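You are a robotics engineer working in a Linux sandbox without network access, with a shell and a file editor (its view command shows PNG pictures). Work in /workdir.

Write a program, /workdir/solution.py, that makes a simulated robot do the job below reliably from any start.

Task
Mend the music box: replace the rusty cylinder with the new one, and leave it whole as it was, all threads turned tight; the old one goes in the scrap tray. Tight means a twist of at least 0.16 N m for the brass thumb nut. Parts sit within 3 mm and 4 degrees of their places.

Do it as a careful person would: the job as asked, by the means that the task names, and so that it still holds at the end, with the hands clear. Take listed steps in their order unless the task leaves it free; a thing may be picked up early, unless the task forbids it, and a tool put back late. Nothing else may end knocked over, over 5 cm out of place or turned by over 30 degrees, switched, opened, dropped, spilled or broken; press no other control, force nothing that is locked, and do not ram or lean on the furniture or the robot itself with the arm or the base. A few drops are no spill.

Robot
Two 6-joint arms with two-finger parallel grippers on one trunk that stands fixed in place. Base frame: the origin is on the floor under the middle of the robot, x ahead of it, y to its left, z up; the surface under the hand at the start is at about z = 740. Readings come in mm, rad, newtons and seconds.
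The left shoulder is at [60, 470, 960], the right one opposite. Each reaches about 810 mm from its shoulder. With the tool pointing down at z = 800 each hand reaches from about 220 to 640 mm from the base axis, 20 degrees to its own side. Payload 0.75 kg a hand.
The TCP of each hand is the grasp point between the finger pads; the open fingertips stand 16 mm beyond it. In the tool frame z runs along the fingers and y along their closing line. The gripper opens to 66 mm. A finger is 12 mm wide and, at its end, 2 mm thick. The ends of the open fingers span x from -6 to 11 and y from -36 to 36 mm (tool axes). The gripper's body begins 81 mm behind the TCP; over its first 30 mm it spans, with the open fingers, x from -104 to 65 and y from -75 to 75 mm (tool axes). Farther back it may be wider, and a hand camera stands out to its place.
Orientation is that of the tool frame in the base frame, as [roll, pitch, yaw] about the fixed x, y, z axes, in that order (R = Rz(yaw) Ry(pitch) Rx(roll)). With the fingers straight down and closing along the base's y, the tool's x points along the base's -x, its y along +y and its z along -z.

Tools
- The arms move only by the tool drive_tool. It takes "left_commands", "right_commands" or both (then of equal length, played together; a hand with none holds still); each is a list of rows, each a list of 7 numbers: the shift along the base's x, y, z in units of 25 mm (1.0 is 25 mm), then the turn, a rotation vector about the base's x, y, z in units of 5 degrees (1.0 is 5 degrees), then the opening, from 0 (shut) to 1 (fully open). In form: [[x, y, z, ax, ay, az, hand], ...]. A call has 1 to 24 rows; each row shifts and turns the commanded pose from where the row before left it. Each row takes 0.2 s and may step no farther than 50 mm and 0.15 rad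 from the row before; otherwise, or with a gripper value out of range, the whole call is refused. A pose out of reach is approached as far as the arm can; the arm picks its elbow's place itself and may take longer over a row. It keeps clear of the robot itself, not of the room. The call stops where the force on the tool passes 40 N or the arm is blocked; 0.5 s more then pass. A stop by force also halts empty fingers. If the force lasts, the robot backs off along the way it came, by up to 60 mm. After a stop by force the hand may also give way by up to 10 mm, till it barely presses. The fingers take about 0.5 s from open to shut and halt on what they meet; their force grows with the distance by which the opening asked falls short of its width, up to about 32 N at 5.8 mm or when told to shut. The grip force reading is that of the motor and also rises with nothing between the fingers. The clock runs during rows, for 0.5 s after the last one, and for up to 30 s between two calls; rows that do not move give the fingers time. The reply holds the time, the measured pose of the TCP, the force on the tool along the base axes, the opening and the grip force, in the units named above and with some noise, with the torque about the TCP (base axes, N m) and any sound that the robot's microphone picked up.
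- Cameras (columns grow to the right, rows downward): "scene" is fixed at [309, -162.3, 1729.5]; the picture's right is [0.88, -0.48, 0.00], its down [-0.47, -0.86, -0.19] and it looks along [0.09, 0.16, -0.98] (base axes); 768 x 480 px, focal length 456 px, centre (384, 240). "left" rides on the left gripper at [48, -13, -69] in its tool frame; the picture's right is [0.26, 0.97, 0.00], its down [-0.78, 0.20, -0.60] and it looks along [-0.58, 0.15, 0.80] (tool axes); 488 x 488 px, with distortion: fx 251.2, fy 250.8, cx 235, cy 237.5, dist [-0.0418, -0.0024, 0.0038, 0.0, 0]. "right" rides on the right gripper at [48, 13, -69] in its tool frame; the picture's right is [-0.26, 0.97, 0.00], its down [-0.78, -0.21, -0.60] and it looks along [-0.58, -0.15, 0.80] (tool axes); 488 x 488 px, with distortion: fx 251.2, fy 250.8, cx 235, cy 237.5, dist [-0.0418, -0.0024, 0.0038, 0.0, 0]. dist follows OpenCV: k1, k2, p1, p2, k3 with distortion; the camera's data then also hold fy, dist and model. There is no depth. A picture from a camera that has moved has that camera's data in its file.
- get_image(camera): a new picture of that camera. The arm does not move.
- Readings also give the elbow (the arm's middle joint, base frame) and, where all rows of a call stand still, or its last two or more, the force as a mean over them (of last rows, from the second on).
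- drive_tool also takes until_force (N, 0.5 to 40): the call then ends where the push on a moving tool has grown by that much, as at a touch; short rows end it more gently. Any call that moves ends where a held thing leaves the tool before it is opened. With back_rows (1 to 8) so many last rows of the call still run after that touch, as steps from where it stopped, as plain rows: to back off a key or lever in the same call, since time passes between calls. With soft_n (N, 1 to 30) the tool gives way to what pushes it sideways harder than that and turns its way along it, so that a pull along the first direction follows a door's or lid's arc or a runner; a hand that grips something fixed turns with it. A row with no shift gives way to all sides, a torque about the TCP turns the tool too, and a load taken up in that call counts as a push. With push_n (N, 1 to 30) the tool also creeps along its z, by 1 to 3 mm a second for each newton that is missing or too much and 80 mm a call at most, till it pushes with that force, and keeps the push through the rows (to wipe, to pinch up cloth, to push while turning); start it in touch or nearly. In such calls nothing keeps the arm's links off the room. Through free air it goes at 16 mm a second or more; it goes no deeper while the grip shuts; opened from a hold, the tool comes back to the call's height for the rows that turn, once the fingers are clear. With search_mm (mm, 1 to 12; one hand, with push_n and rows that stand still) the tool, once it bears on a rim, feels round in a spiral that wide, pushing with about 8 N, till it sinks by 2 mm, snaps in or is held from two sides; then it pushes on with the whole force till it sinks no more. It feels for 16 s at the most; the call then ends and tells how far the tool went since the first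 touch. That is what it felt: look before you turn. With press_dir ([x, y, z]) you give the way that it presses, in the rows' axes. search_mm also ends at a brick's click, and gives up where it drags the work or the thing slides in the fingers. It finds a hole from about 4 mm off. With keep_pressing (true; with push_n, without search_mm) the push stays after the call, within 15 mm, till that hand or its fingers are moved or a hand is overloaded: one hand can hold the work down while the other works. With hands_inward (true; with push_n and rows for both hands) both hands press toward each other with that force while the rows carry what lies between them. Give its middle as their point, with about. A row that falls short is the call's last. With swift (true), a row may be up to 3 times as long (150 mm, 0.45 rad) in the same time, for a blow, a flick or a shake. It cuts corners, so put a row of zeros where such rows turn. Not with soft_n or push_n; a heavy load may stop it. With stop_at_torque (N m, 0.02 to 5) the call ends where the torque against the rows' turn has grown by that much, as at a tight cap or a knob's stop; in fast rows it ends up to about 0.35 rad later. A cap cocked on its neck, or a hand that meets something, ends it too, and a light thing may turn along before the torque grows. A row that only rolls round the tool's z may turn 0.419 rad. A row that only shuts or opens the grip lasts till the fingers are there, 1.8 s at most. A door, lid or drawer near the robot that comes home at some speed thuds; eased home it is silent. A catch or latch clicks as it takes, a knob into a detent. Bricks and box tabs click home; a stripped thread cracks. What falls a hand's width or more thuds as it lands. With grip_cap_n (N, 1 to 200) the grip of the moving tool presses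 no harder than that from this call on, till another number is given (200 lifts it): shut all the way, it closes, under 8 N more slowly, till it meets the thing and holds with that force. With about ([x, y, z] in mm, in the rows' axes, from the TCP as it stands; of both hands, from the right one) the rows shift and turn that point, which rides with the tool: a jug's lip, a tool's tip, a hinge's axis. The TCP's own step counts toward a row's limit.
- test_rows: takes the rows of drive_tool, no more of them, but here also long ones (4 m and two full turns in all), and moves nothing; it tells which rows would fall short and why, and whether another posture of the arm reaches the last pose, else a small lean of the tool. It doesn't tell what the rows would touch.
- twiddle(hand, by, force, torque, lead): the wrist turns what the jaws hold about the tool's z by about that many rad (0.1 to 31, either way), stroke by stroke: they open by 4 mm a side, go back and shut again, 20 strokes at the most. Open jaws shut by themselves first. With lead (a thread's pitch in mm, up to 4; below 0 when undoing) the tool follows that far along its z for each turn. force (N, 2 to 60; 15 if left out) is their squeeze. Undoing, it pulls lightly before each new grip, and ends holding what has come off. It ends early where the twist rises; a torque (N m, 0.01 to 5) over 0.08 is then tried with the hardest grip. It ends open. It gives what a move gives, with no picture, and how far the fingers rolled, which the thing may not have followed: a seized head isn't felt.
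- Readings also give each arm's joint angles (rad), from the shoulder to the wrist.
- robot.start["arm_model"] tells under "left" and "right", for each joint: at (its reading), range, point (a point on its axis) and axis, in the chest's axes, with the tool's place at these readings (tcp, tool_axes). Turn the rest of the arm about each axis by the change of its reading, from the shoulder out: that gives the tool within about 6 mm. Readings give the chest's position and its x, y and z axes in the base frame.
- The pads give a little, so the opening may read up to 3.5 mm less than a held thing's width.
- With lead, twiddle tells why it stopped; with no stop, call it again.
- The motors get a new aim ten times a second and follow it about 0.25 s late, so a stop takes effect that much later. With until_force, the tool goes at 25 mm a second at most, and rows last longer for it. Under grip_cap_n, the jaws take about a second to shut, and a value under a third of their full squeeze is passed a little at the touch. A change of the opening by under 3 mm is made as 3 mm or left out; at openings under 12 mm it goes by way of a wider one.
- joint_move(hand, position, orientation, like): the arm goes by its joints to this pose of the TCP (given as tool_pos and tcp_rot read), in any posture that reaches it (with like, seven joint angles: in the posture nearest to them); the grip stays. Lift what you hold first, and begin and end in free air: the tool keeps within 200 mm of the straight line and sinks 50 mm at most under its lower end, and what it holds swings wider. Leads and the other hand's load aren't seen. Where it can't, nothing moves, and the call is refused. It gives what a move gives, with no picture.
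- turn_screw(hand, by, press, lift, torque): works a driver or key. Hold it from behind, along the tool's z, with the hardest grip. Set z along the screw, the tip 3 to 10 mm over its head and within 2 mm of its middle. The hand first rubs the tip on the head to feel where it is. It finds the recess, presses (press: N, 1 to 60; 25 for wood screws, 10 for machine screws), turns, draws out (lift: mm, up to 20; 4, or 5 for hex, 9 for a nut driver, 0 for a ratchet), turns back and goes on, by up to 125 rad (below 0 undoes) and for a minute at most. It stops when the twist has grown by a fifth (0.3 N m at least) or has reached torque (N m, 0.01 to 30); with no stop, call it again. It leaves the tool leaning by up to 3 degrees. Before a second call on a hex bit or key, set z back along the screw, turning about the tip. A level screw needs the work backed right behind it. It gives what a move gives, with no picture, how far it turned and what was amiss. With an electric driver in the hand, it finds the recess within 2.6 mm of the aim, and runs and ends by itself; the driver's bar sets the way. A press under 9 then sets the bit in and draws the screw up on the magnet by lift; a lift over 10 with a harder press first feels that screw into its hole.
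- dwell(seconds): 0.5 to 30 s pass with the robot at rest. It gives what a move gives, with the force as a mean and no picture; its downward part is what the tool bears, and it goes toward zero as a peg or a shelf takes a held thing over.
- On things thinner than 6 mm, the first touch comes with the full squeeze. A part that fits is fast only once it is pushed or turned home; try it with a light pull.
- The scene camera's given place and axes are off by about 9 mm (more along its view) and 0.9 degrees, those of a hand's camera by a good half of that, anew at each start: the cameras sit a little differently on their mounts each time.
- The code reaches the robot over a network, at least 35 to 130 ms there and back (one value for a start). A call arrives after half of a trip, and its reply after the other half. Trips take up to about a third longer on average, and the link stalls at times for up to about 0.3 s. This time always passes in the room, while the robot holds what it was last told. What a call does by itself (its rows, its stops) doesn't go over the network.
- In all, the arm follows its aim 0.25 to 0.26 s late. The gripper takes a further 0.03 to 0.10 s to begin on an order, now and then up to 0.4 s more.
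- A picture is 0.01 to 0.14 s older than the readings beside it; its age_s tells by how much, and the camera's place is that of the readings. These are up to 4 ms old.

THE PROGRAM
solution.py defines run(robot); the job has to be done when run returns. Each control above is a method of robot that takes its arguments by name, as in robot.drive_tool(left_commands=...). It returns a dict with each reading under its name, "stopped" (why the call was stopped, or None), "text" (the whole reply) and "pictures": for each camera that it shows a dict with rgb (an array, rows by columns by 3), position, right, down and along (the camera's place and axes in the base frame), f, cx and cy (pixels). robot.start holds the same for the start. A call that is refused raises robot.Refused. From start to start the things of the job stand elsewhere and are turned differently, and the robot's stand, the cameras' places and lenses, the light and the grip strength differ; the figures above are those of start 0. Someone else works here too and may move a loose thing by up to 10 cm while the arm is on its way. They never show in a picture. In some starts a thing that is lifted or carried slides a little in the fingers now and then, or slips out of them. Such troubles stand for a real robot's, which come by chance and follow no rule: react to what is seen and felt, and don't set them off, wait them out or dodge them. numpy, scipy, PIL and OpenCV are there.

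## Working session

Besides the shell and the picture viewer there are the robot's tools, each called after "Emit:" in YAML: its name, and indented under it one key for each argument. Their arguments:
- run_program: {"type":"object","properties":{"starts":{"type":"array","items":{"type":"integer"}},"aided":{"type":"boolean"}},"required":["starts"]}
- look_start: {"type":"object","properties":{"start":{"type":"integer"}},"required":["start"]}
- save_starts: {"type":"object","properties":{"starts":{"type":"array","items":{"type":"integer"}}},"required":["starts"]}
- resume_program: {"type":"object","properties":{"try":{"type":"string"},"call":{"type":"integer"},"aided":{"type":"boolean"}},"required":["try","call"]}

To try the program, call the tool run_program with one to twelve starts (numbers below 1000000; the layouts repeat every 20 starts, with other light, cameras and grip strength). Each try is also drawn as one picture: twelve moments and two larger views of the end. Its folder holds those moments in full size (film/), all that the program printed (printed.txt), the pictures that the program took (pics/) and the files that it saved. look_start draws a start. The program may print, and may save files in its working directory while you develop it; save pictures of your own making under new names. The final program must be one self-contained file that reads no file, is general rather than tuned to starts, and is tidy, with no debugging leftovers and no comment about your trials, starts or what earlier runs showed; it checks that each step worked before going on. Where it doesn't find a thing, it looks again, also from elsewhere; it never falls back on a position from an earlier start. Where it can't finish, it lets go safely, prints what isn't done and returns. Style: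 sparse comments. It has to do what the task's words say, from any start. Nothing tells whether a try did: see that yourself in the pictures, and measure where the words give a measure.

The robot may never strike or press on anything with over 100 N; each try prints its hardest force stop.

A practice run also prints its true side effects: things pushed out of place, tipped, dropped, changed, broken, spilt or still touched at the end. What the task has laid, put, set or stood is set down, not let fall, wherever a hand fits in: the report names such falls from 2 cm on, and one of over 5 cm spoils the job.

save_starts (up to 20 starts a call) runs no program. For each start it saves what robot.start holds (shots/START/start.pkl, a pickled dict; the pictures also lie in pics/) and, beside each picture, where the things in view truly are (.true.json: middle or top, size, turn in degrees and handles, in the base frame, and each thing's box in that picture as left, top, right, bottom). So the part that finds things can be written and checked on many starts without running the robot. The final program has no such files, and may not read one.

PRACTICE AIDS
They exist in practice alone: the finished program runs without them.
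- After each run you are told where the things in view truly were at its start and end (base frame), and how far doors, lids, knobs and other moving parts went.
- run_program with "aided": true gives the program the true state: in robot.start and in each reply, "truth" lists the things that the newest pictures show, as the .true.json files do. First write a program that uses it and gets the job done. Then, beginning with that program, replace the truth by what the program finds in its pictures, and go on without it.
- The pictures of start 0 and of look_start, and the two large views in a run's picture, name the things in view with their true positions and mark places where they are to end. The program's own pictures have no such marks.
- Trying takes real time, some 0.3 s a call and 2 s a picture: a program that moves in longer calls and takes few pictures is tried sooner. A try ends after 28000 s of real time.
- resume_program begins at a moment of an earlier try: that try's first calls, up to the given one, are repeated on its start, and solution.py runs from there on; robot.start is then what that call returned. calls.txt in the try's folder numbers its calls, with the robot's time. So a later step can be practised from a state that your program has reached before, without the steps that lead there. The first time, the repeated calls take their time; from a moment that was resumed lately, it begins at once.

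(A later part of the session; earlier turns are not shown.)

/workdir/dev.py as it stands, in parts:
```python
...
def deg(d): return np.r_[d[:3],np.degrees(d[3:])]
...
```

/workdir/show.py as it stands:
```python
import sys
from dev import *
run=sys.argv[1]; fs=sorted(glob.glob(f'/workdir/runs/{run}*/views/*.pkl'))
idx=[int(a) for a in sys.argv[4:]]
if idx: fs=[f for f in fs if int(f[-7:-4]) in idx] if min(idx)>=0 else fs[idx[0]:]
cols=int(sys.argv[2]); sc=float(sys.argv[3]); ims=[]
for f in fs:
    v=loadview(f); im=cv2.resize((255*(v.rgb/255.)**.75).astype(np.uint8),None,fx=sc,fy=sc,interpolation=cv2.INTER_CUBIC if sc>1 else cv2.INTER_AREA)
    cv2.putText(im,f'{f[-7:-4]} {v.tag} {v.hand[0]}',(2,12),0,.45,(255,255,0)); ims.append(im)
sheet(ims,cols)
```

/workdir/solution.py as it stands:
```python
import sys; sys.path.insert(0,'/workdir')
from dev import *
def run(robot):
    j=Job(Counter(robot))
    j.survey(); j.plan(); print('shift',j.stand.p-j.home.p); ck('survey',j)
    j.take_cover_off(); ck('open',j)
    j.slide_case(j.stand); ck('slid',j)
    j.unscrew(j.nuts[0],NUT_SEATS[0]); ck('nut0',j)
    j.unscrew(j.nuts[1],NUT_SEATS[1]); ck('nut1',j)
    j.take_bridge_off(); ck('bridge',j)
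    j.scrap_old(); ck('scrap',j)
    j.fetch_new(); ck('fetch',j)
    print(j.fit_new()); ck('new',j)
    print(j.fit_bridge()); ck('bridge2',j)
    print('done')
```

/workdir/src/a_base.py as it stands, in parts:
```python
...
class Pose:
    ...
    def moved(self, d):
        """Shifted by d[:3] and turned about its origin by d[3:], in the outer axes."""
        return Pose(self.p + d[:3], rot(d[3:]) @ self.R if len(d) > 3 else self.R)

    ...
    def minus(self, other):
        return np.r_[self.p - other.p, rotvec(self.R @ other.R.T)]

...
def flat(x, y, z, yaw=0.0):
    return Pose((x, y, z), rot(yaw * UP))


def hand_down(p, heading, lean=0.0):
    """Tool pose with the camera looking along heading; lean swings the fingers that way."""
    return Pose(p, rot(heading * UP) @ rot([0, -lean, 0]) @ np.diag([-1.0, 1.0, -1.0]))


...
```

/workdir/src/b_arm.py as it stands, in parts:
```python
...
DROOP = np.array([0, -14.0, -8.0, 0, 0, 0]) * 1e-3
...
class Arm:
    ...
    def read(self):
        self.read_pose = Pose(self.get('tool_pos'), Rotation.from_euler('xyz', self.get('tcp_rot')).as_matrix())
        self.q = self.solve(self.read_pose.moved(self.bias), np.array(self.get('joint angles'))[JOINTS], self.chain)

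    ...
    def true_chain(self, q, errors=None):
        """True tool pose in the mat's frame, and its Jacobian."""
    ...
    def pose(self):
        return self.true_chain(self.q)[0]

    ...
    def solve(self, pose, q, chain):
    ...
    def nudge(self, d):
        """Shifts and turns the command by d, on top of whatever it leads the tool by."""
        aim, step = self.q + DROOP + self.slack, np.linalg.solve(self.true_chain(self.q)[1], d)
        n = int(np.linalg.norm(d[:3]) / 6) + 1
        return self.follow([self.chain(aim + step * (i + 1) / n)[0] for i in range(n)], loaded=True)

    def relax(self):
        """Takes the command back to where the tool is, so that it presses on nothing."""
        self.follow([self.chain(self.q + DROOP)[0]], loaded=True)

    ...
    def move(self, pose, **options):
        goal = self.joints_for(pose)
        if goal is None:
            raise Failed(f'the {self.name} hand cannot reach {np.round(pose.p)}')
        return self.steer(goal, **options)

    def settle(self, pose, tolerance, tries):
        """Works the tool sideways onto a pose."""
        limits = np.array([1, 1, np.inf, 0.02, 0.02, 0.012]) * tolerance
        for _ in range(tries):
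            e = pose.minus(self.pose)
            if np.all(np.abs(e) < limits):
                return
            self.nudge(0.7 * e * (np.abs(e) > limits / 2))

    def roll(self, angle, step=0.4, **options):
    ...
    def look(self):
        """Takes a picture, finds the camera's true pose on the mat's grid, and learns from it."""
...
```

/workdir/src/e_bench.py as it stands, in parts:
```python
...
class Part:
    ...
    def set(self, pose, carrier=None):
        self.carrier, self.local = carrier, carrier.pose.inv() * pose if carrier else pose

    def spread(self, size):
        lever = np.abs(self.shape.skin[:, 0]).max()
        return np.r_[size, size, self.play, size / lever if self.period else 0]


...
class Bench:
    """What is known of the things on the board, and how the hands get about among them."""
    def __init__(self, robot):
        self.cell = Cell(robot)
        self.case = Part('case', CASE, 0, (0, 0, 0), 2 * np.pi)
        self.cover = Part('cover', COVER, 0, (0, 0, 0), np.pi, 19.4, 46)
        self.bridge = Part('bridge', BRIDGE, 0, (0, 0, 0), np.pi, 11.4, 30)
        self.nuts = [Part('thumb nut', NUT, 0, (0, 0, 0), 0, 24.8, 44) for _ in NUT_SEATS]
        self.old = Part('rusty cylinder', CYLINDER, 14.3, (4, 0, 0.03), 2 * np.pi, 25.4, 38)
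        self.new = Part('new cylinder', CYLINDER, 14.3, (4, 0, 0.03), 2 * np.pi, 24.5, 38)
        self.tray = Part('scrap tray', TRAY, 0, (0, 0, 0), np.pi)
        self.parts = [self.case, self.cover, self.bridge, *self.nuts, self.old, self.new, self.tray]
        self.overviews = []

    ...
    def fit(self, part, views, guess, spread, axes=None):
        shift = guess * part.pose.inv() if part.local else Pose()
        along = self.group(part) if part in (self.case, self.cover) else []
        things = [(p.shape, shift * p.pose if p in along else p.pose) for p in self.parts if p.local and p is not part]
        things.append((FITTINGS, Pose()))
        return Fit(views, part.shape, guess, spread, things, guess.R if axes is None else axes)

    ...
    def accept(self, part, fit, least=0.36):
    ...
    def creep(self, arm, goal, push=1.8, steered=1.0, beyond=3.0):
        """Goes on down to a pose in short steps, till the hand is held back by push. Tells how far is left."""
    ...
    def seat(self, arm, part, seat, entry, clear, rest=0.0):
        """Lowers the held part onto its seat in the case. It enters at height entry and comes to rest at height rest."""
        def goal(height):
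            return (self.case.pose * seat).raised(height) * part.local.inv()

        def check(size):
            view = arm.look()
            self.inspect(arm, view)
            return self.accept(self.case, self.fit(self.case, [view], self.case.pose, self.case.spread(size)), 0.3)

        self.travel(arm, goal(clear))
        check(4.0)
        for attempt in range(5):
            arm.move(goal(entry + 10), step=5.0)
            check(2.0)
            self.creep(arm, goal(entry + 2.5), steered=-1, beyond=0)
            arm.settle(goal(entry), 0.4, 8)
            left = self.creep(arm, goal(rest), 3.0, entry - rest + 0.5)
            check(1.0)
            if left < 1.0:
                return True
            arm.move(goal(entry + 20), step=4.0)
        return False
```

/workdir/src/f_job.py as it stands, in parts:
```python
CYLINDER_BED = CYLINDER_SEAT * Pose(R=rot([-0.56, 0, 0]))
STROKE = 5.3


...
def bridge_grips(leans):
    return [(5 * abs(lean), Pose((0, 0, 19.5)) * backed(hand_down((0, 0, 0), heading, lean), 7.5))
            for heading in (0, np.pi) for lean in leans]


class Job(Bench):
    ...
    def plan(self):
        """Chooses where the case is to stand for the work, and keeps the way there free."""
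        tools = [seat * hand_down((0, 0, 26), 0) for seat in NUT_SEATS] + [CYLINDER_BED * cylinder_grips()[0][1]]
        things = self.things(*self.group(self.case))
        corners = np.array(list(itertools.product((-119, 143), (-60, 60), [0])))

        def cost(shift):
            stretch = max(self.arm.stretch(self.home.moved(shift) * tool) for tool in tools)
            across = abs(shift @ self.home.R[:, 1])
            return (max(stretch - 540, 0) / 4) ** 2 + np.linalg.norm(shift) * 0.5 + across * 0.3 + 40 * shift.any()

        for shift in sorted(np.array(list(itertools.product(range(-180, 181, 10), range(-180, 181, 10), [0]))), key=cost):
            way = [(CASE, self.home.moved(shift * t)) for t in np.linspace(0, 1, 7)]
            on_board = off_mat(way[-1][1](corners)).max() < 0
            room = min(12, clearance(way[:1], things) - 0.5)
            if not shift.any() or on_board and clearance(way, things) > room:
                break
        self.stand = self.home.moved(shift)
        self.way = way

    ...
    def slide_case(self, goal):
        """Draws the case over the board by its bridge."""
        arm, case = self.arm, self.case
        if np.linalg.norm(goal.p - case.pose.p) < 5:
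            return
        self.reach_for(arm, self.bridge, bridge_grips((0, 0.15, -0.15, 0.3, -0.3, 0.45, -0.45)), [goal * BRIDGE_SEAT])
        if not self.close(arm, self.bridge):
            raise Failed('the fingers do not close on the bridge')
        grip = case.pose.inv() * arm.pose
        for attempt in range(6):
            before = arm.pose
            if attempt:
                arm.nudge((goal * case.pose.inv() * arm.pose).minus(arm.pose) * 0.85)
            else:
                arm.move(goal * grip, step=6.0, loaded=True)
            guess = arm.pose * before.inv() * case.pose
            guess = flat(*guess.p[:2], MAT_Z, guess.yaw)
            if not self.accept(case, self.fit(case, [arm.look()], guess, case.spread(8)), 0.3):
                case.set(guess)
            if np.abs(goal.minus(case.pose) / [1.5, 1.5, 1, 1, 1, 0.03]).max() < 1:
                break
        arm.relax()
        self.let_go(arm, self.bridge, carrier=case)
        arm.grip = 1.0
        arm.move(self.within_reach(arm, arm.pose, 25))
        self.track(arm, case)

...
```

Emit:
run_program:
  starts: [118]
  aided: true

```text
start 118: the program crashed; ended at 122 s after 99 calls; force stops 0; side effects: none; picture: runs/017_start118/film.png
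truly, at the start (base frame, mm): walnut music box case middle [474.0, 114.0, 788.0], turned -132.0 degrees; new cylinder middle [372.0, -260.0, 767.0], turned -90.0 degrees; steel bridge middle [489.0, 113.0, 830.0], turned -132.0 degrees; glazed cover middle [481.0, 121.0, 832.0], turned -132.0 degrees; brass thumb nut middle [544.0, 175.0, 836.0], turned -132.0 degrees; brass thumb nut middle [435.0, 52.0, 836.0], turned -132.0 degrees; rusty cylinder middle [489.0, 114.0, 815.0], turned -132.0 degrees; scrap tray top [531.0, -241.0, 750.0], turned -118.0 degrees; blue craft board middle [451.0, -20.0, 755.0], turned -90.0 degrees; scrap tray middle [531.0, -241.0, 759.0], turned -118.0 degrees; music box leaflet middle [769.0, 45.0, 873.0], turned -95.0 degrees
truly, at the end (base frame, mm): walnut music box case middle [403.0, 266.0, 788.0], turned -117.0 degrees; new cylinder middle [372.0, -260.0, 767.0], turned -90.0 degrees; steel bridge middle [418.0, 271.0, 830.0], turned -116.0 degrees; glazed cover middle [470.0, 494.0, 787.0], turned -178.0 degrees; brass thumb nut middle [455.0, 344.0, 838.0], turned -29.0 degrees; brass thumb nut middle [382.0, 197.0, 836.0], turned -116.0 degrees; rusty cylinder middle [419.0, 270.0, 815.0], turned -117.0 degrees; scrap tray top [531.0, -241.0, 750.0], turned -118.0 degrees; scrap tray middle [531.0, -241.0, 759.0], turned -118.0 degrees; blue craft board middle [451.0, -19.0, 755.0], turned -90.0 degrees; music box leaflet middle [769.0, 45.0, 873.0], turned -95.0 degrees; napkin middle [849.0, 585.0, 765.0], its own corners [[880.0, 677.0, 742.0], [827.0, 619.0, 750.0], [868.0, 468.0, 740.0], [919.0, 494.0, 788.0]], 18% lying open
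 c85 t104 l n1 p   22.0  318.2  846.7 tilt 0.2 q5 -2.65 op 44.5 F  -0.5  -0.4   0.7 Tz  0.00 
 < settle None [ 0.46  0.46  2.3   0.04 -0.18 -0.24]
  c86 t105 l n1 p   22.1  318.3  846.5 tilt 0.1 q5 -2.64 op 44.5 F  -0.1  -0.1   1.7 Tz  0.03 
  c87 t106 l n1 p   22.0  318.4  846.4 tilt 0.2 q5 -2.65 op 44.5 F   1.8  -0.5   0.4 Tz -0.01 
  look v19 grid 3211 0.97 [ 0.26 -0.11 -0.    0.04  0.13  0.  ]
   fit v19 case     s1.5 share 0.45 n 346 d   0.2  -0.1   0.0 |   0.0   0.0   0.2
   fit v19 thumb nu s0.5 share 0.62 n 181 d   0.5   0.2   0.6 |   0.0   0.0   0.0
 < settle None [ 0.49  0.44  3.32 -0.09 -0.22  0.08]
  c89 t107 l n1 p   21.9  318.6  846.3 tilt 0.3 q5 -2.65 op 24.7 F   0.8   0.3   2.0 Tz  0.00 
  c90 t110 l n14 p   22.1  319.4  846.5 tilt 0.4 q5  2.65 op 24.7 F  -1.7   2.2   7.5 Tz -0.05 
  c91 t112 l n1 p   21.8  318.7  846.6 tilt 0.3 q5  2.65 op 43.6 F  -0.1   1.2   1.1 Tz -0.02 
  c92 t115 l n14 p   15.6  299.0  847.7 tilt 0.7 q5 -2.64 op 42.7 F  -1.8  -7.0   2.5 Tz  0.07 
  look v20 grid 3378 0.96 [ 0.   -0.26  0.36  0.03  0.05  0.01]
   fit v20 case     s1.5 share 0.13 n 319 d  -0.1   1.2   0.0 |   0.0   0.0  -0.9
   fit v20 thumb nu s0.5 share 0.14 n 156 d   0.3  -0.5   1.6 |   0.0   0.0   0.0
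  c94 t116 l n3 p   15.6  299.2  847.8 tilt 0.7 q5 -2.64 op 41.9 F  -2.9  -9.5   2.2 Tz  0.18 
  c95 t118 l n3 p   15.7  301.0  847.8 tilt 0.7 q5 -2.63 op 41.2 F  -4.4 -14.2   1.2 Tz  0.17 
  c96 t119 l n3 p   16.7  302.8  847.8 tilt 0.7 q5 -2.63 op 40.9 F  -4.3 -16.9   4.5 Tz  0.28 
  c97 t120 l n2 p   39.0  361.8  849.3 tilt 1.3 q5 -2.66 op 43.7 F   0.4   1.0   0.3 Tz  0.02 
 < settle None [-16.47 -43.09   2.71  -1.3   -0.06  -2.99]
  c98 t121 l n1 p   40.7  370.7  848.2 tilt 1.9 q5 -2.66 op 0.0 F   0.1   0.5   0.6 Tz  0.03 
  c99 t122 l n2 p   40.5  370.8  848.0 tilt 2.0 q5 -2.66 op 0.0 F   0.2  -0.1   0.9 Tz -0.01 
Traceback (most recent call last):
  File "solution.py", line 8, in run
    j.unscrew(j.nuts[0],NUT_SEATS[0]); ck('nut0',j)
    ~~~~~~~~~^^^^^^^^^^^^^^^^^^^^^^^^
  File "/workdir/src/f_job.py", line 135, in unscrew
    height = self.regrip(nut, seat, -STROKE / 2)
  File "/workdir/src/f_job.py", line 128, in regrip
    raise Failed('the fingers do not close on a thumb nut')
dev.Failed: the fingers do not close on a thumb nut
```

```bash
cd /workdir; grep -n "==" runs/017*/printed.txt
```

```text
49:== checkpoint survey call 22 t 29.8
95:== checkpoint open call 52 t 68.3
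135:== checkpoint slid call 78 t 95.8
```

```bash
cd /workdir; sed -n 70,160p runs/017*/printed.txt; python3 show.py 017 4 0.7 15 18 19 20
```

```text
  c35 t43 l n8 p   29.9  151.9  883.1 tilt 1.1 q5 -0.09 op 19.4 F   1.3  -0.8  -4.2 Tz  0.02 
  c36 t45 l n8 p   30.5  151.7  953.7 tilt 0.5 q5 -0.09 op 19.4 F  -0.3  -0.1  -3.7 Tz  0.02 
 > put l cover [ 22. 524. 740.]
 > travel l [ 22.5 525.2 846.9]
  c37 t54 l n21 p   21.6  527.6  958.5 tilt 0.4 q5 -1.66 op 19.4 F   2.5  -0.4  -2.6 Tz -0.03 
  c38 t57 l n8 p   23.0  523.5  845.3 tilt 0.4 q5 -1.64 op 19.4 F   1.1  -0.6  -1.5 Tz  0.00 
  look v6 grid 101 0.92 [ 1.24 -1.6  -0.53  0.06  0.27 -0.06]
   fit v6 cover    s2.0 share 0.66 n 162 d   0.0  -0.1  -0.0 |  -0.1   0.0  -0.0
  c40 t58 l n5 p   22.6  525.7  835.2 tilt 0.7 q5 -1.63 op 19.4 F   0.7  -0.3  -1.3 Tz  0.00 
 > creep l [ 22.4 525.2 826.9]
  c41 t59 l n1 p   21.9  526.3  833.1 tilt 0.8 q5 -1.63 op 19.4 F   0.5   0.2  -1.4 Tz  0.00 
  c42 t60 l n1 p   22.2  526.2  830.8 tilt 0.8 q5 -1.63 op 19.4 F   1.0   0.4  -0.3 Tz  0.02 
  c43 t61 l n1 p   21.4  526.3  828.3 tilt 0.8 q5 -1.63 op 19.4 F   1.5   0.6  -1.1 Tz  0.03 
  c44 t62 l n1 p   21.3  525.6  827.2 tilt 0.8 q5 -1.63 op 19.4 F  -0.2   0.1  -0.8 Tz  0.00 
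  c45 t62 l n1 p   21.5  525.6  826.7 tilt 0.8 q5 -1.63 op 19.4 F  -1.5   0.1   0.6 Tz  0.01 
  c46 t63 l n1 p   21.5  525.6  826.5 tilt 0.8 q5 -1.63 op 19.4 F  -2.3   1.4   4.2 Tz  0.05 
  c47 t64 l n1 p   21.6  525.6  826.4 tilt 0.8 q5 -1.63 op 19.4 F  -4.9   0.9   7.1 Tz  0.00 
  c48 t65 l n1 p   21.6  525.6  826.4 tilt 0.8 q5 -1.63 op 19.4 F  -4.7  -0.5   6.9 Tz  0.04 
 < creep left -0.4
 > let_go l cover [ 21.4 524.6 740. ]
  c49 t66 l n1 p   21.4  525.2  825.2 tilt 0.7 q5 -1.63 op 46.4 F  -1.5   0.0   1.0 Tz -0.03 
  c50 t67 l n5 p   24.3  524.2  862.6 tilt 1.2 q5 -1.63 op 46.4 F  -0.5  -0.2  -3.6 Tz  0.03 
  c51 t68 l n2 p   23.0  523.4  888.0 tilt 1.3 q5 -1.63 op 66.1 F   0.5   1.5  -1.4 Tz -0.05 
  look v7 grid 856 0.99 [-0.   -0.52 -0.16  0.07  0.08  0.03]
   fit v7 cover    s4.0 share 0.58 n 348 d   0.1  -0.8   0.0 |   0.0   0.0  -0.0
== checkpoint open call 52 t 68.3
 > reach_for l bridge  
 > travel l [ 39.6 143.6 905. ]
  c53 t73 l n15 p   37.5  141.8  902.6 tilt 0.3 q5 -1.70 op 66.1 F  -6.2   4.5  -1.5 Tz  0.01 
  look v8 grid 3190 0.99 [ 0.09 -1.26  0.45  0.32 -0.05 -0.  ]
   fit v8 case     s4.0 share 0.58 n 387 d  -0.3  -0.3   0.0 |   0.0   0.0  -0.2
  c55 t74 l n5 p   40.2  146.5  871.8 tilt 0.5 q5 -1.72 op 30.1 F   0.2  -0.1   0.6 Tz -0.01 
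  look v9 grid 2831 0.98 [-0.04  0.18 -0.07  0.08 -0.04 -0.01]
   fit v9 case     s2.0 share 0.58 n 291 d  -0.0  -0.1   0.0 |   0.0   0.0   0.1
  c57 t77 l n7 p   38.0  142.1  844.6 tilt 0.4 q5 -1.71 op 30.1 F   1.6  -0.6   1.3 Tz -0.09 
  c58 t78 l n1 p   37.9  141.9  843.3 tilt 0.3 q5 -1.71 op 30.1 F   0.0  -0.1   0.6 Tz  0.03 
  c59 t78 l n1 p   38.0  142.0  843.2 tilt 0.3 q5 -1.71 op 30.1 F  -2.1   0.2   0.3 Tz -0.01 
  c60 t79 l n1 p   39.0  143.6  842.8 tilt 0.2 q5 -1.71 op 30.1 F  -1.9   2.5   1.4 Tz  0.04 
 < settle None [ 0.18 -0.42  2.18  0.15  0.03 -0.1 ]
  c61 t80 l n1 p   39.5  143.2  842.1 tilt 0.4 q5 -1.71 op 11.5 F   2.3  -2.5   8.2 Tz  0.03 
  c62 t85 l n24 p  -32.6  238.3  844.0 tilt 1.6 q5 -1.81 op 11.5 F   9.0 -12.4  -4.8 Tz  0.03 
  look v10 grid 2730 0.97 [ 0.37 -0.35 -0.18  0.05  0.08 -0.03]
   fit v10 case     s8.0 share 0.37 n 218 d  -1.1   0.3   0.0 |   0.0   0.0  -0.4
  c64 t87 l n3 p  -34.7  247.1  842.9 tilt 1.4 q5 -1.81 op 11.5 F   7.1 -12.8  -6.3 Tz  0.01 
  look v11 grid 2647 0.98 [-0.   -0.15  0.04  0.    0.02  0.01]
   fit v11 case     s8.0 share 0.50 n 200 d   0.7   0.5   0.0 |   0.0   0.0   0.8
  c66 t88 l n2 p  -34.7  247.2  843.0 tilt 1.6 q5 -1.82 op 11.5 F   4.0 -13.4  -6.2 Tz  0.09 
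  look v12 grid 2721 0.98 [-0.07  0.04  0.08  0.01  0.04 -0.  ]
   fit v12 case     s8.0 share 0.50 n 188 d   0.3   0.2   0.0 |   0.0   0.0   0.2
  c68 t89 l n2 p  -34.1  251.1  843.3 tilt 1.4 q5 -1.83 op 11.5 F   2.3 -13.5  -6.2 Tz  0.21 
  look v13 grid 2770 0.99 [-0.43 -0.15  0.14 -0.02 -0.01 -0.  ]
   fit v13 case     s8.0 share 0.52 n 188 d   0.7  -0.2   0.0 |   0.0   0.0   0.1
  c70 t90 l n1 p  -31.6  258.2  843.4 tilt 1.3 q5 -1.85 op 11.5 F  -1.7 -10.0  -6.1 Tz  0.18 
  look v14 grid 2770 0.98 [ 0.22  0.16 -0.1   0.04 -0.02  0.03]
   fit v14 case     s8.0 share 0.49 n 201 d   0.6  -0.5   0.0 |   0.0   0.0  -0.1
  c72 t91 l n1 p  -31.5  258.3  843.3 tilt 1.3 q5 -1.85 op 11.5 F  -6.9  -5.9  -9.9 Tz  0.12 
  look v15 grid 2780 0.99 [ 0.04  0.11 -0.12  0.01 -0.    0.  ]
   fit v15 case     s8.0 share 0.50 n 191 d   0.1  -0.1   0.0 |   0.0   0.0   0.2
  c74 t92 l n1 p  -31.7  258.6  843.4 tilt 1.3 q5 -1.85 op 11.5 F   3.5  -3.4  -5.7 Tz  0.03 
 > let_go l bridge
  c75 t93 l n1 p  -32.7  259.4  843.5 tilt 1.3 q5 -1.85 op 30.4 F   1.6   0.0  -0.9 Tz  0.03 
  c76 t95 l n5 p  -28.8  259.3  879.5 tilt 1.2 q5 -1.84 op 30.4 F   0.0   0.1  -2.1 Tz  0.03 
  c77 t96 l n2 p  -28.7  260.8  904.9 tilt 1.0 q5 -1.84 op 65.5 F   0.8  -0.2  -1.8 Tz  0.02 
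  look v16 grid 3765 0.99 [-0.16 -0.59 -0.04  0.05 -0.05  0.01]
   fit v16 case     s4.0 share 0.58 n 377 d  -0.1  -0.1   0.0 |   0.0   0.0  -0.2
== checkpoint slid call 78 t 95.8
 > reach_for l thumb nut 
 > travel l [ 22.6 318.7 909. ]
  c79 t98 l n8 p   22.3  316.7  907.8 tilt 0.1 q5 -2.65 op 65.5 F  -3.9   1.7  -0.8 Tz  0.02 
  look v17 grid 3707 0.99 [-0.36 -0.51  0.1   0.06 -0.12  0.  ]
   fit v17 case     s4.0 share 0.50 n 500 d   0.0   0.3   0.0 |   0.0   0.0  -0.0
  c81 t100 l n5 p   21.7  319.4  876.0 tilt 0.1 q5 -2.66 op 44.5 F  -0.2  -0.3   2.6 Tz -0.02 
  look v18 grid 3509 0.98 [ 0.36 -0.   -0.03  0.02  0.13 -0.01]
   fit v18 case     s2.0 share 0.44 n 412 d  -0.3  -0.1   0.0 |   0.0   0.0  -0.1
   fit v18 case     s14.0 share 0.44 n 412 d  -0.3  -0.1   0.0 |   0.0   0.0  -0.1
  c83 t102 l n7 p   21.6  318.6  848.8 tilt 0.4 q5 -2.65 op 44.5 F   0.2  -0.6   2.3 Tz -0.04 
  c84 t103 l n1 p   21.3  318.8  847.5 tilt 0.6 q5 -2.65 op 44.5 F  -0.9   0.5   0.7 Tz  0.01 
  c85 t104 l n1 p   22.0  318.2  846.7 tilt 0.2 q5 -2.65 op 44.5 F  -0.5  -0.4   0.7 Tz  0.00 
 < settle None [ 0.46  0.46  2.3   0.04 -0.18 -0.24]
  c86 t105 l n1 p   22.1  318.3  846.5 tilt 0.1 q5 -2.64 op 44.5 F  -0.1  -0.1   1.7 Tz  0.03 
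  c87 t106 l n1 p   22.0  318.4  846.4 tilt 0.2 q5 -2.65 op 44.5 F   1.8  -0.5   0.4 Tz -0.01 
  look v19 grid 3211 0.97 [ 0.26 -0.11 -0.    0.04  0.13  0.  ]
   fit v19 case     s1.5 share 0.45 n 346 d   0.2  -0.1   0.0 |   0.0   0.0   0.2
   fit v19 thumb nu s0.5 share 0.62 n 181 d   0.5   0.2   0.6 |   0.0   0.0   0.0
 < settle None [ 0.49  0.44  3.32 -0.09 -0.22  0.08]
  c89 t107 l n1 p   21.9  318.6  846.3 tilt 0.3 q5 -2.65 op 24.7 F   0.8   0.3   2.0 Tz  0.00 
  c90 t110 l n14 p   22.1  319.4  846.5 tilt 0.4 q5  2.65 op 24.7 F  -1.7   2.2   7.5 Tz -0.05 
  c91 t112 l n1 p   21.8  318.7  846.6 tilt 0.3 q5  2.65 op 43.6 F  -0.1   1.2   1.1 Tz -0.02 
  c92 t115 l n14 p   15.6  299.0  847.7 tilt 0.7 q5 -2.64 op 42.7 F  -1.8  -7.0   2.5 Tz  0.07 
  look v20 grid 3378 0.96 [ 0.   -0.26  0.36  0.03  0.05  0.01]
   fit v20 case     s1.5 share 0.13 n 319 d  -0.1   1.2   0.0 |   0.0   0.0  -0.9
```

View /workdir/v/o1.png

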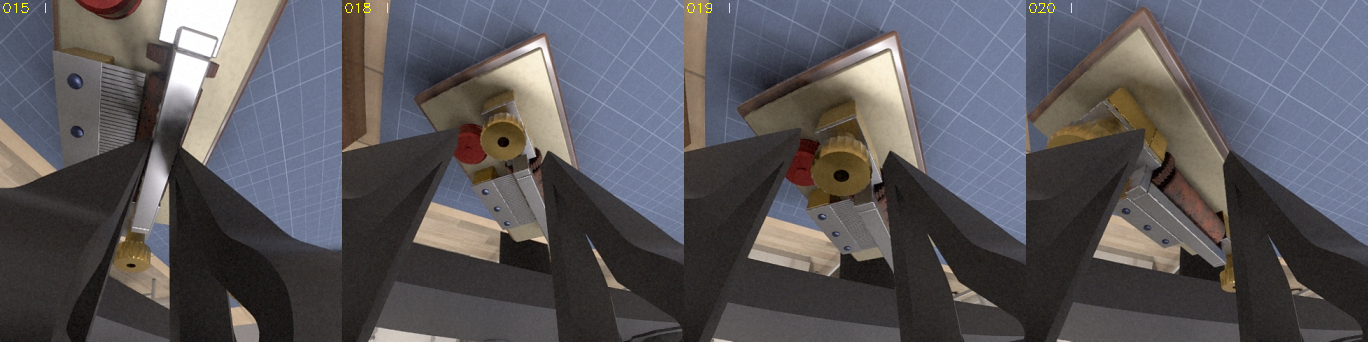

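```bash
cd /workdir; python3 - <<'EOF'
p='src/b_arm.py'; s=open(p).read()
s=s.replace('''        aim, step = self.q + DROOP + self.slack, np.linalg.solve(self.true_chain(self.q)[1], d)
''','''        aim, step = self.q + DROOP + self.slack, self.solve(self.pose.moved(d), self.q, self.true_chain) - self.q
''')
s=s.replace('''        limits = np.array([1, 1, np.inf, 0.02, 0.02, 0.012]) * tolerance
        for _ in range(tries):
            e = pose.minus(self.pose)
            if np.all(np.abs(e) < limits):
                return
            self.nudge(0.7 * e * (np.abs(e) > limits / 2))
''','''        limits = np.array([1, 1, 3, 0.025, 0.025, 0.012]) * tolerance
        for _ in range(tries):
            e = pose.minus(self.pose)
            if np.all(np.abs(e) < limits):
                return
            step = 0.7 * e * (np.abs(e) > limits / 2)
            step[2] = 0.5 * e[2] if e[2] < -1 else 1.5 * e[2] + 1.5
            self.nudge(step)
''')
s=s.replace('"""Works the tool sideways onto a pose."""','"""Works the tool onto a pose. It tends to sink meanwhile, which is held against."""')
open(p,'w').write(s)
p='src/e_bench.py'; s=open(p).read()
s=s.replace("0, 24.8, 44)","0, 24.8, 36)")
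s=s.replace("arm.settle(goal(entry), 0.4, 8)","arm.settle(goal(entry + 2), 0.4, 8)")
s=s.replace("self.creep(arm, goal(entry + 2.5), steered=-1, beyond=0)","self.creep(arm, goal(entry + 3.5), steered=-1, beyond=0)")
open(p,'w').write(s)
p='src/f_job.py'; s=open(p).read()
s=s.replace("STROKE = 5.3\n","NUT_GRIP = (0, 0, 29.5)\nSTROKE = 5.3\n")
s=s.replace("(0, 0, 26)","NUT_GRIP")
s=s.replace("hand_down((0, 0, 0), heading, lean), 7.5))","hand_down((0, 0, 0), heading, lean), 9.0))")
a=s.index('        grip = case.pose.inv() * arm.pose'); b=s.index('        arm.relax()')
s=s[:a]+'''        for leg, share in enumerate((0.3, 0.6, 0.85, 0.9, 0.9, 0.9)):
            before = arm.pose
            step = share * (goal * case.pose.inv() * before).minus(before)
            if leg == 0:
                arm.move(before.moved(step), step=6.0, loaded=True)
            elif np.linalg.norm(goal.p - case.pose.p) > 2:
                arm.nudge(step if np.linalg.norm(step[:2]) > 15 else np.r_[0.9 * (goal.p - case.pose.p), 0, 0, 0])
            else:
                break
            guess = arm.pose * before.inv() * case.pose
            guess = flat(*guess.p[:2], MAT_Z, guess.yaw)
            if not self.accept(case, self.fit(case, [arm.look()], guess, case.spread(8)), 0.3):
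                case.set(guess)
            print('   drag', deg(goal.minus(case.pose)))
'''+s[b:]
open(p,'w').write(s)
EOF
sed -i "s/    j=Job(Counter(robot))/    j=unck('017*\/ck_open.pkl',robot)/; /j.survey/d; /take_cover_off/d" solution.py
cat >> dev.py <<'EOF'
_unck=unck
def unck(path,robot):
    job=_unck(path,robot)
    class Stub: 
        def __init__(s,r): pass
    import unittest.mock as m
    with m.patch.dict(globals(),{'Cell':Stub}): fresh=Bench(None)
    for p,f in zip(job.parts,fresh.parts): p.level,p.play,p.width,p.opening=f.level,f.play,f.width,f.opening
    return job
EOF
cat solution.py
```

```text
import sys; sys.path.insert(0,'/workdir')
from dev import *
def run(robot):
    j=unck('017*/ck_open.pkl',robot)
    j.slide_case(j.stand); ck('slid',j)
    j.unscrew(j.nuts[0],NUT_SEATS[0]); ck('nut0',j)
    j.unscrew(j.nuts[1],NUT_SEATS[1]); ck('nut1',j)
    j.take_bridge_off(); ck('bridge',j)
    j.scrap_old(); ck('scrap',j)
    j.fetch_new(); ck('fetch',j)
    print(j.fit_new()); ck('new',j)
    print(j.fit_bridge()); ck('bridge2',j)
    print('done')
```

Emit:
resume_program:
  try: "017_start118"
  call: 52
  aided: true

```text
start 118: the program crashed; ended at 193 s after 101 calls; force stops 0; side effects: none; picture: runs/018_start118/film.png
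truly, at the start (base frame, mm): walnut music box case middle [474.0, 114.0, 788.0], turned -132.0 degrees; new cylinder middle [372.0, -260.0, 767.0], turned -90.0 degrees; steel bridge middle [489.0, 113.0, 830.0], turned -132.0 degrees; glazed cover middle [481.0, 121.0, 832.0], turned -132.0 degrees; brass thumb nut middle [544.0, 175.0, 836.0], turned -132.0 degrees; brass thumb nut middle [435.0, 52.0, 836.0], turned -132.0 degrees; rusty cylinder middle [489.0, 114.0, 815.0], turned -132.0 degrees; scrap tray top [531.0, -241.0, 750.0], turned -118.0 degrees; blue craft board middle [451.0, -20.0, 755.0], turned -90.0 degrees; scrap tray middle [531.0, -241.0, 759.0], turned -118.0 degrees; music box leaflet middle [769.0, 45.0, 873.0], turned -95.0 degrees
truly, at the end (base frame, mm): walnut music box case middle [422.0, 242.0, 788.0], turned -130.0 degrees; new cylinder middle [372.0, -260.0, 767.0], turned -90.0 degrees; steel bridge middle [438.0, 243.0, 830.0], turned -130.0 degrees; glazed cover middle [470.0, 494.0, 787.0], turned -178.0 degrees; brass thumb nut middle [491.0, 305.0, 842.0], turned 177.0 degrees; brass thumb nut middle [385.0, 180.0, 836.0], turned -130.0 degrees; rusty cylinder middle [438.0, 242.0, 815.0], turned -130.0 degrees; scrap tray top [531.0, -241.0, 750.0], turned -118.0 degrees; scrap tray middle [531.0, -241.0, 759.0], turned -118.0 degrees; music box leaflet middle [769.0, 45.0, 873.0], turned -95.0 degrees; blue craft board middle [451.0, -20.0, 755.0], turned -90.0 degrees; napkin middle [849.0, 585.0, 765.0], its own corners [[880.0, 677.0, 742.0], [827.0, 619.0, 750.0], [868.0, 468.0, 740.0], [919.0, 494.0, 788.0]], 18% lying open
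 c144 t179 l n1 p   20.1  312.4  857.8 tilt 0.1 q5 -2.64 op 36.4 F  -0.2   0.4  -1.1 Tz  0.02 
  c145 t180 l n1 p   19.7  312.7  857.8 tilt 0.1 q5 -2.64 op 36.4 F  -0.2   0.3  -0.8 Tz  0.07 
  c146 t181 l n1 p   19.0  312.9  858.5 tilt 0.4 q5 -2.64 op 36.4 F  -1.8   1.2  -1.1 Tz  0.00 
 < settle None [ 1.99 -0.38 -0.47 -0.17 -0.4   0.29]
  c147 t182 l n1 p   19.0  312.5  858.9 tilt 0.4 q5 -2.64 op 24.7 F  -2.5  -0.2  -1.1 Tz  0.02 
  c148 t185 l n14 p   19.4  315.9  859.9 tilt 0.9 q5  2.65 op 24.7 F  -5.7   2.6   2.2 Tz -0.01 
  c149 t186 l n1 p   20.4  313.9  862.0 tilt 0.8 q5  2.65 op 24.7 F  -7.6   1.3 -14.4 Tz  0.07 
 > lift l 
  c150 t188 l n8 p   18.7  312.8  866.8 tilt 2.0 q5  2.66 op 24.7 F  -1.5  -1.4 -17.7 Tz  0.07 
  c151 t189 l n2 p   17.4  313.1  869.5 tilt 2.7 q5  2.65 op 24.8 F  -1.5  -3.6 -20.8 Tz  0.02 
 > put l thumb nut [ 94. 392. 746.]
 > travel l [ 93.4 393.3 796.5]
  c152 t191 l n1 p   17.1  313.3  873.8 tilt 3.4 q5  2.65 op 25.0 F   0.6  -4.5 -22.1 Tz  0.01 
  c153 t193 l n8 p   73.5  365.9  912.7 tilt 2.4 q5  2.51 op 0.0 F   1.3  -0.2  -0.2 Tz -0.01 stopped in row 5 (left hand): the held thing left the tool; the commanded pose is now the measured one
Traceback (most recent call last):
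  File "solution.py", line 6, in run
    j.unscrew(j.nuts[0],NUT_SEATS[0]); ck('nut0',j)
    ~~~~~~~~~^^^^^^^^^^^^^^^^^^^^^^^^
  File "/workdir/src/f_job.py", line 146, in unscrew
    return self.park(nut, nut.pose.p + (0, 140, 0))
           ~~~~~~~~~^^^^^^^^^^^^^^^^^^^^^^^^^^^^^^^
  File "/workdir/src/f_job.py", line 71, in park
    self.put(self.arm, part, self.free_spot(part, near, turns, [(self.arm, [part.local.inv()])], keep_free))
    ~~~~~~~~^^^^^^^^^^^^^^^^^^^^^^^^^^^^^^^^^^^^^^^^^^^^^^^^^^^^^^^^^^^^^^^^^^^^^^^^^^^^^^^^^^^^^^^^^^^^^^^^
  File "/workdir/dev.py", line 65, in g
    r=f(self,*a,**k)
  File "/workdir/src/e_bench.py", line 318, in put
    self.travel(arm, spot.raised(20) * part.local.inv())
    ~~~~~~~~~~~^^^^^^^^^^^^^^^^^^^^^^^^^^^^^^^^^^^^^^^^^
  File "/workdir/dev.py", line 65, in g
    r=f(self,*a,**k)
  File "/workdir/src/e_bench.py", line 176, in travel
    self.feel(arm)
    ~~~~~~~~~^^^^^
  File "/workdir/src/e_bench.py", line 133, in feel
    raise Slipped(part)
dev.Slipped: <dev.Part object at 0x7fafb14e8d60>
```

```bash
cd /workdir; grep -n "==\|drag" runs/018*/printed.txt
```

```text
17:   drag [-49.11  87.02   0.     0.     0.    -0.11]
21:   drag [-16.54  39.36   0.     0.     0.     0.85]
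25:   drag [ 0.13  4.99  0.    0.    0.   -2.  ]
29:   drag [ 0.71  4.75  0.    0.    0.   -1.64]
33:   drag [ 2.63  2.72  0.    0.    0.   -0.89]
37:   drag [ 2.71  2.55  0.    0.    0.   -0.88]
45:== checkpoint slid call 77 t 94.0
```

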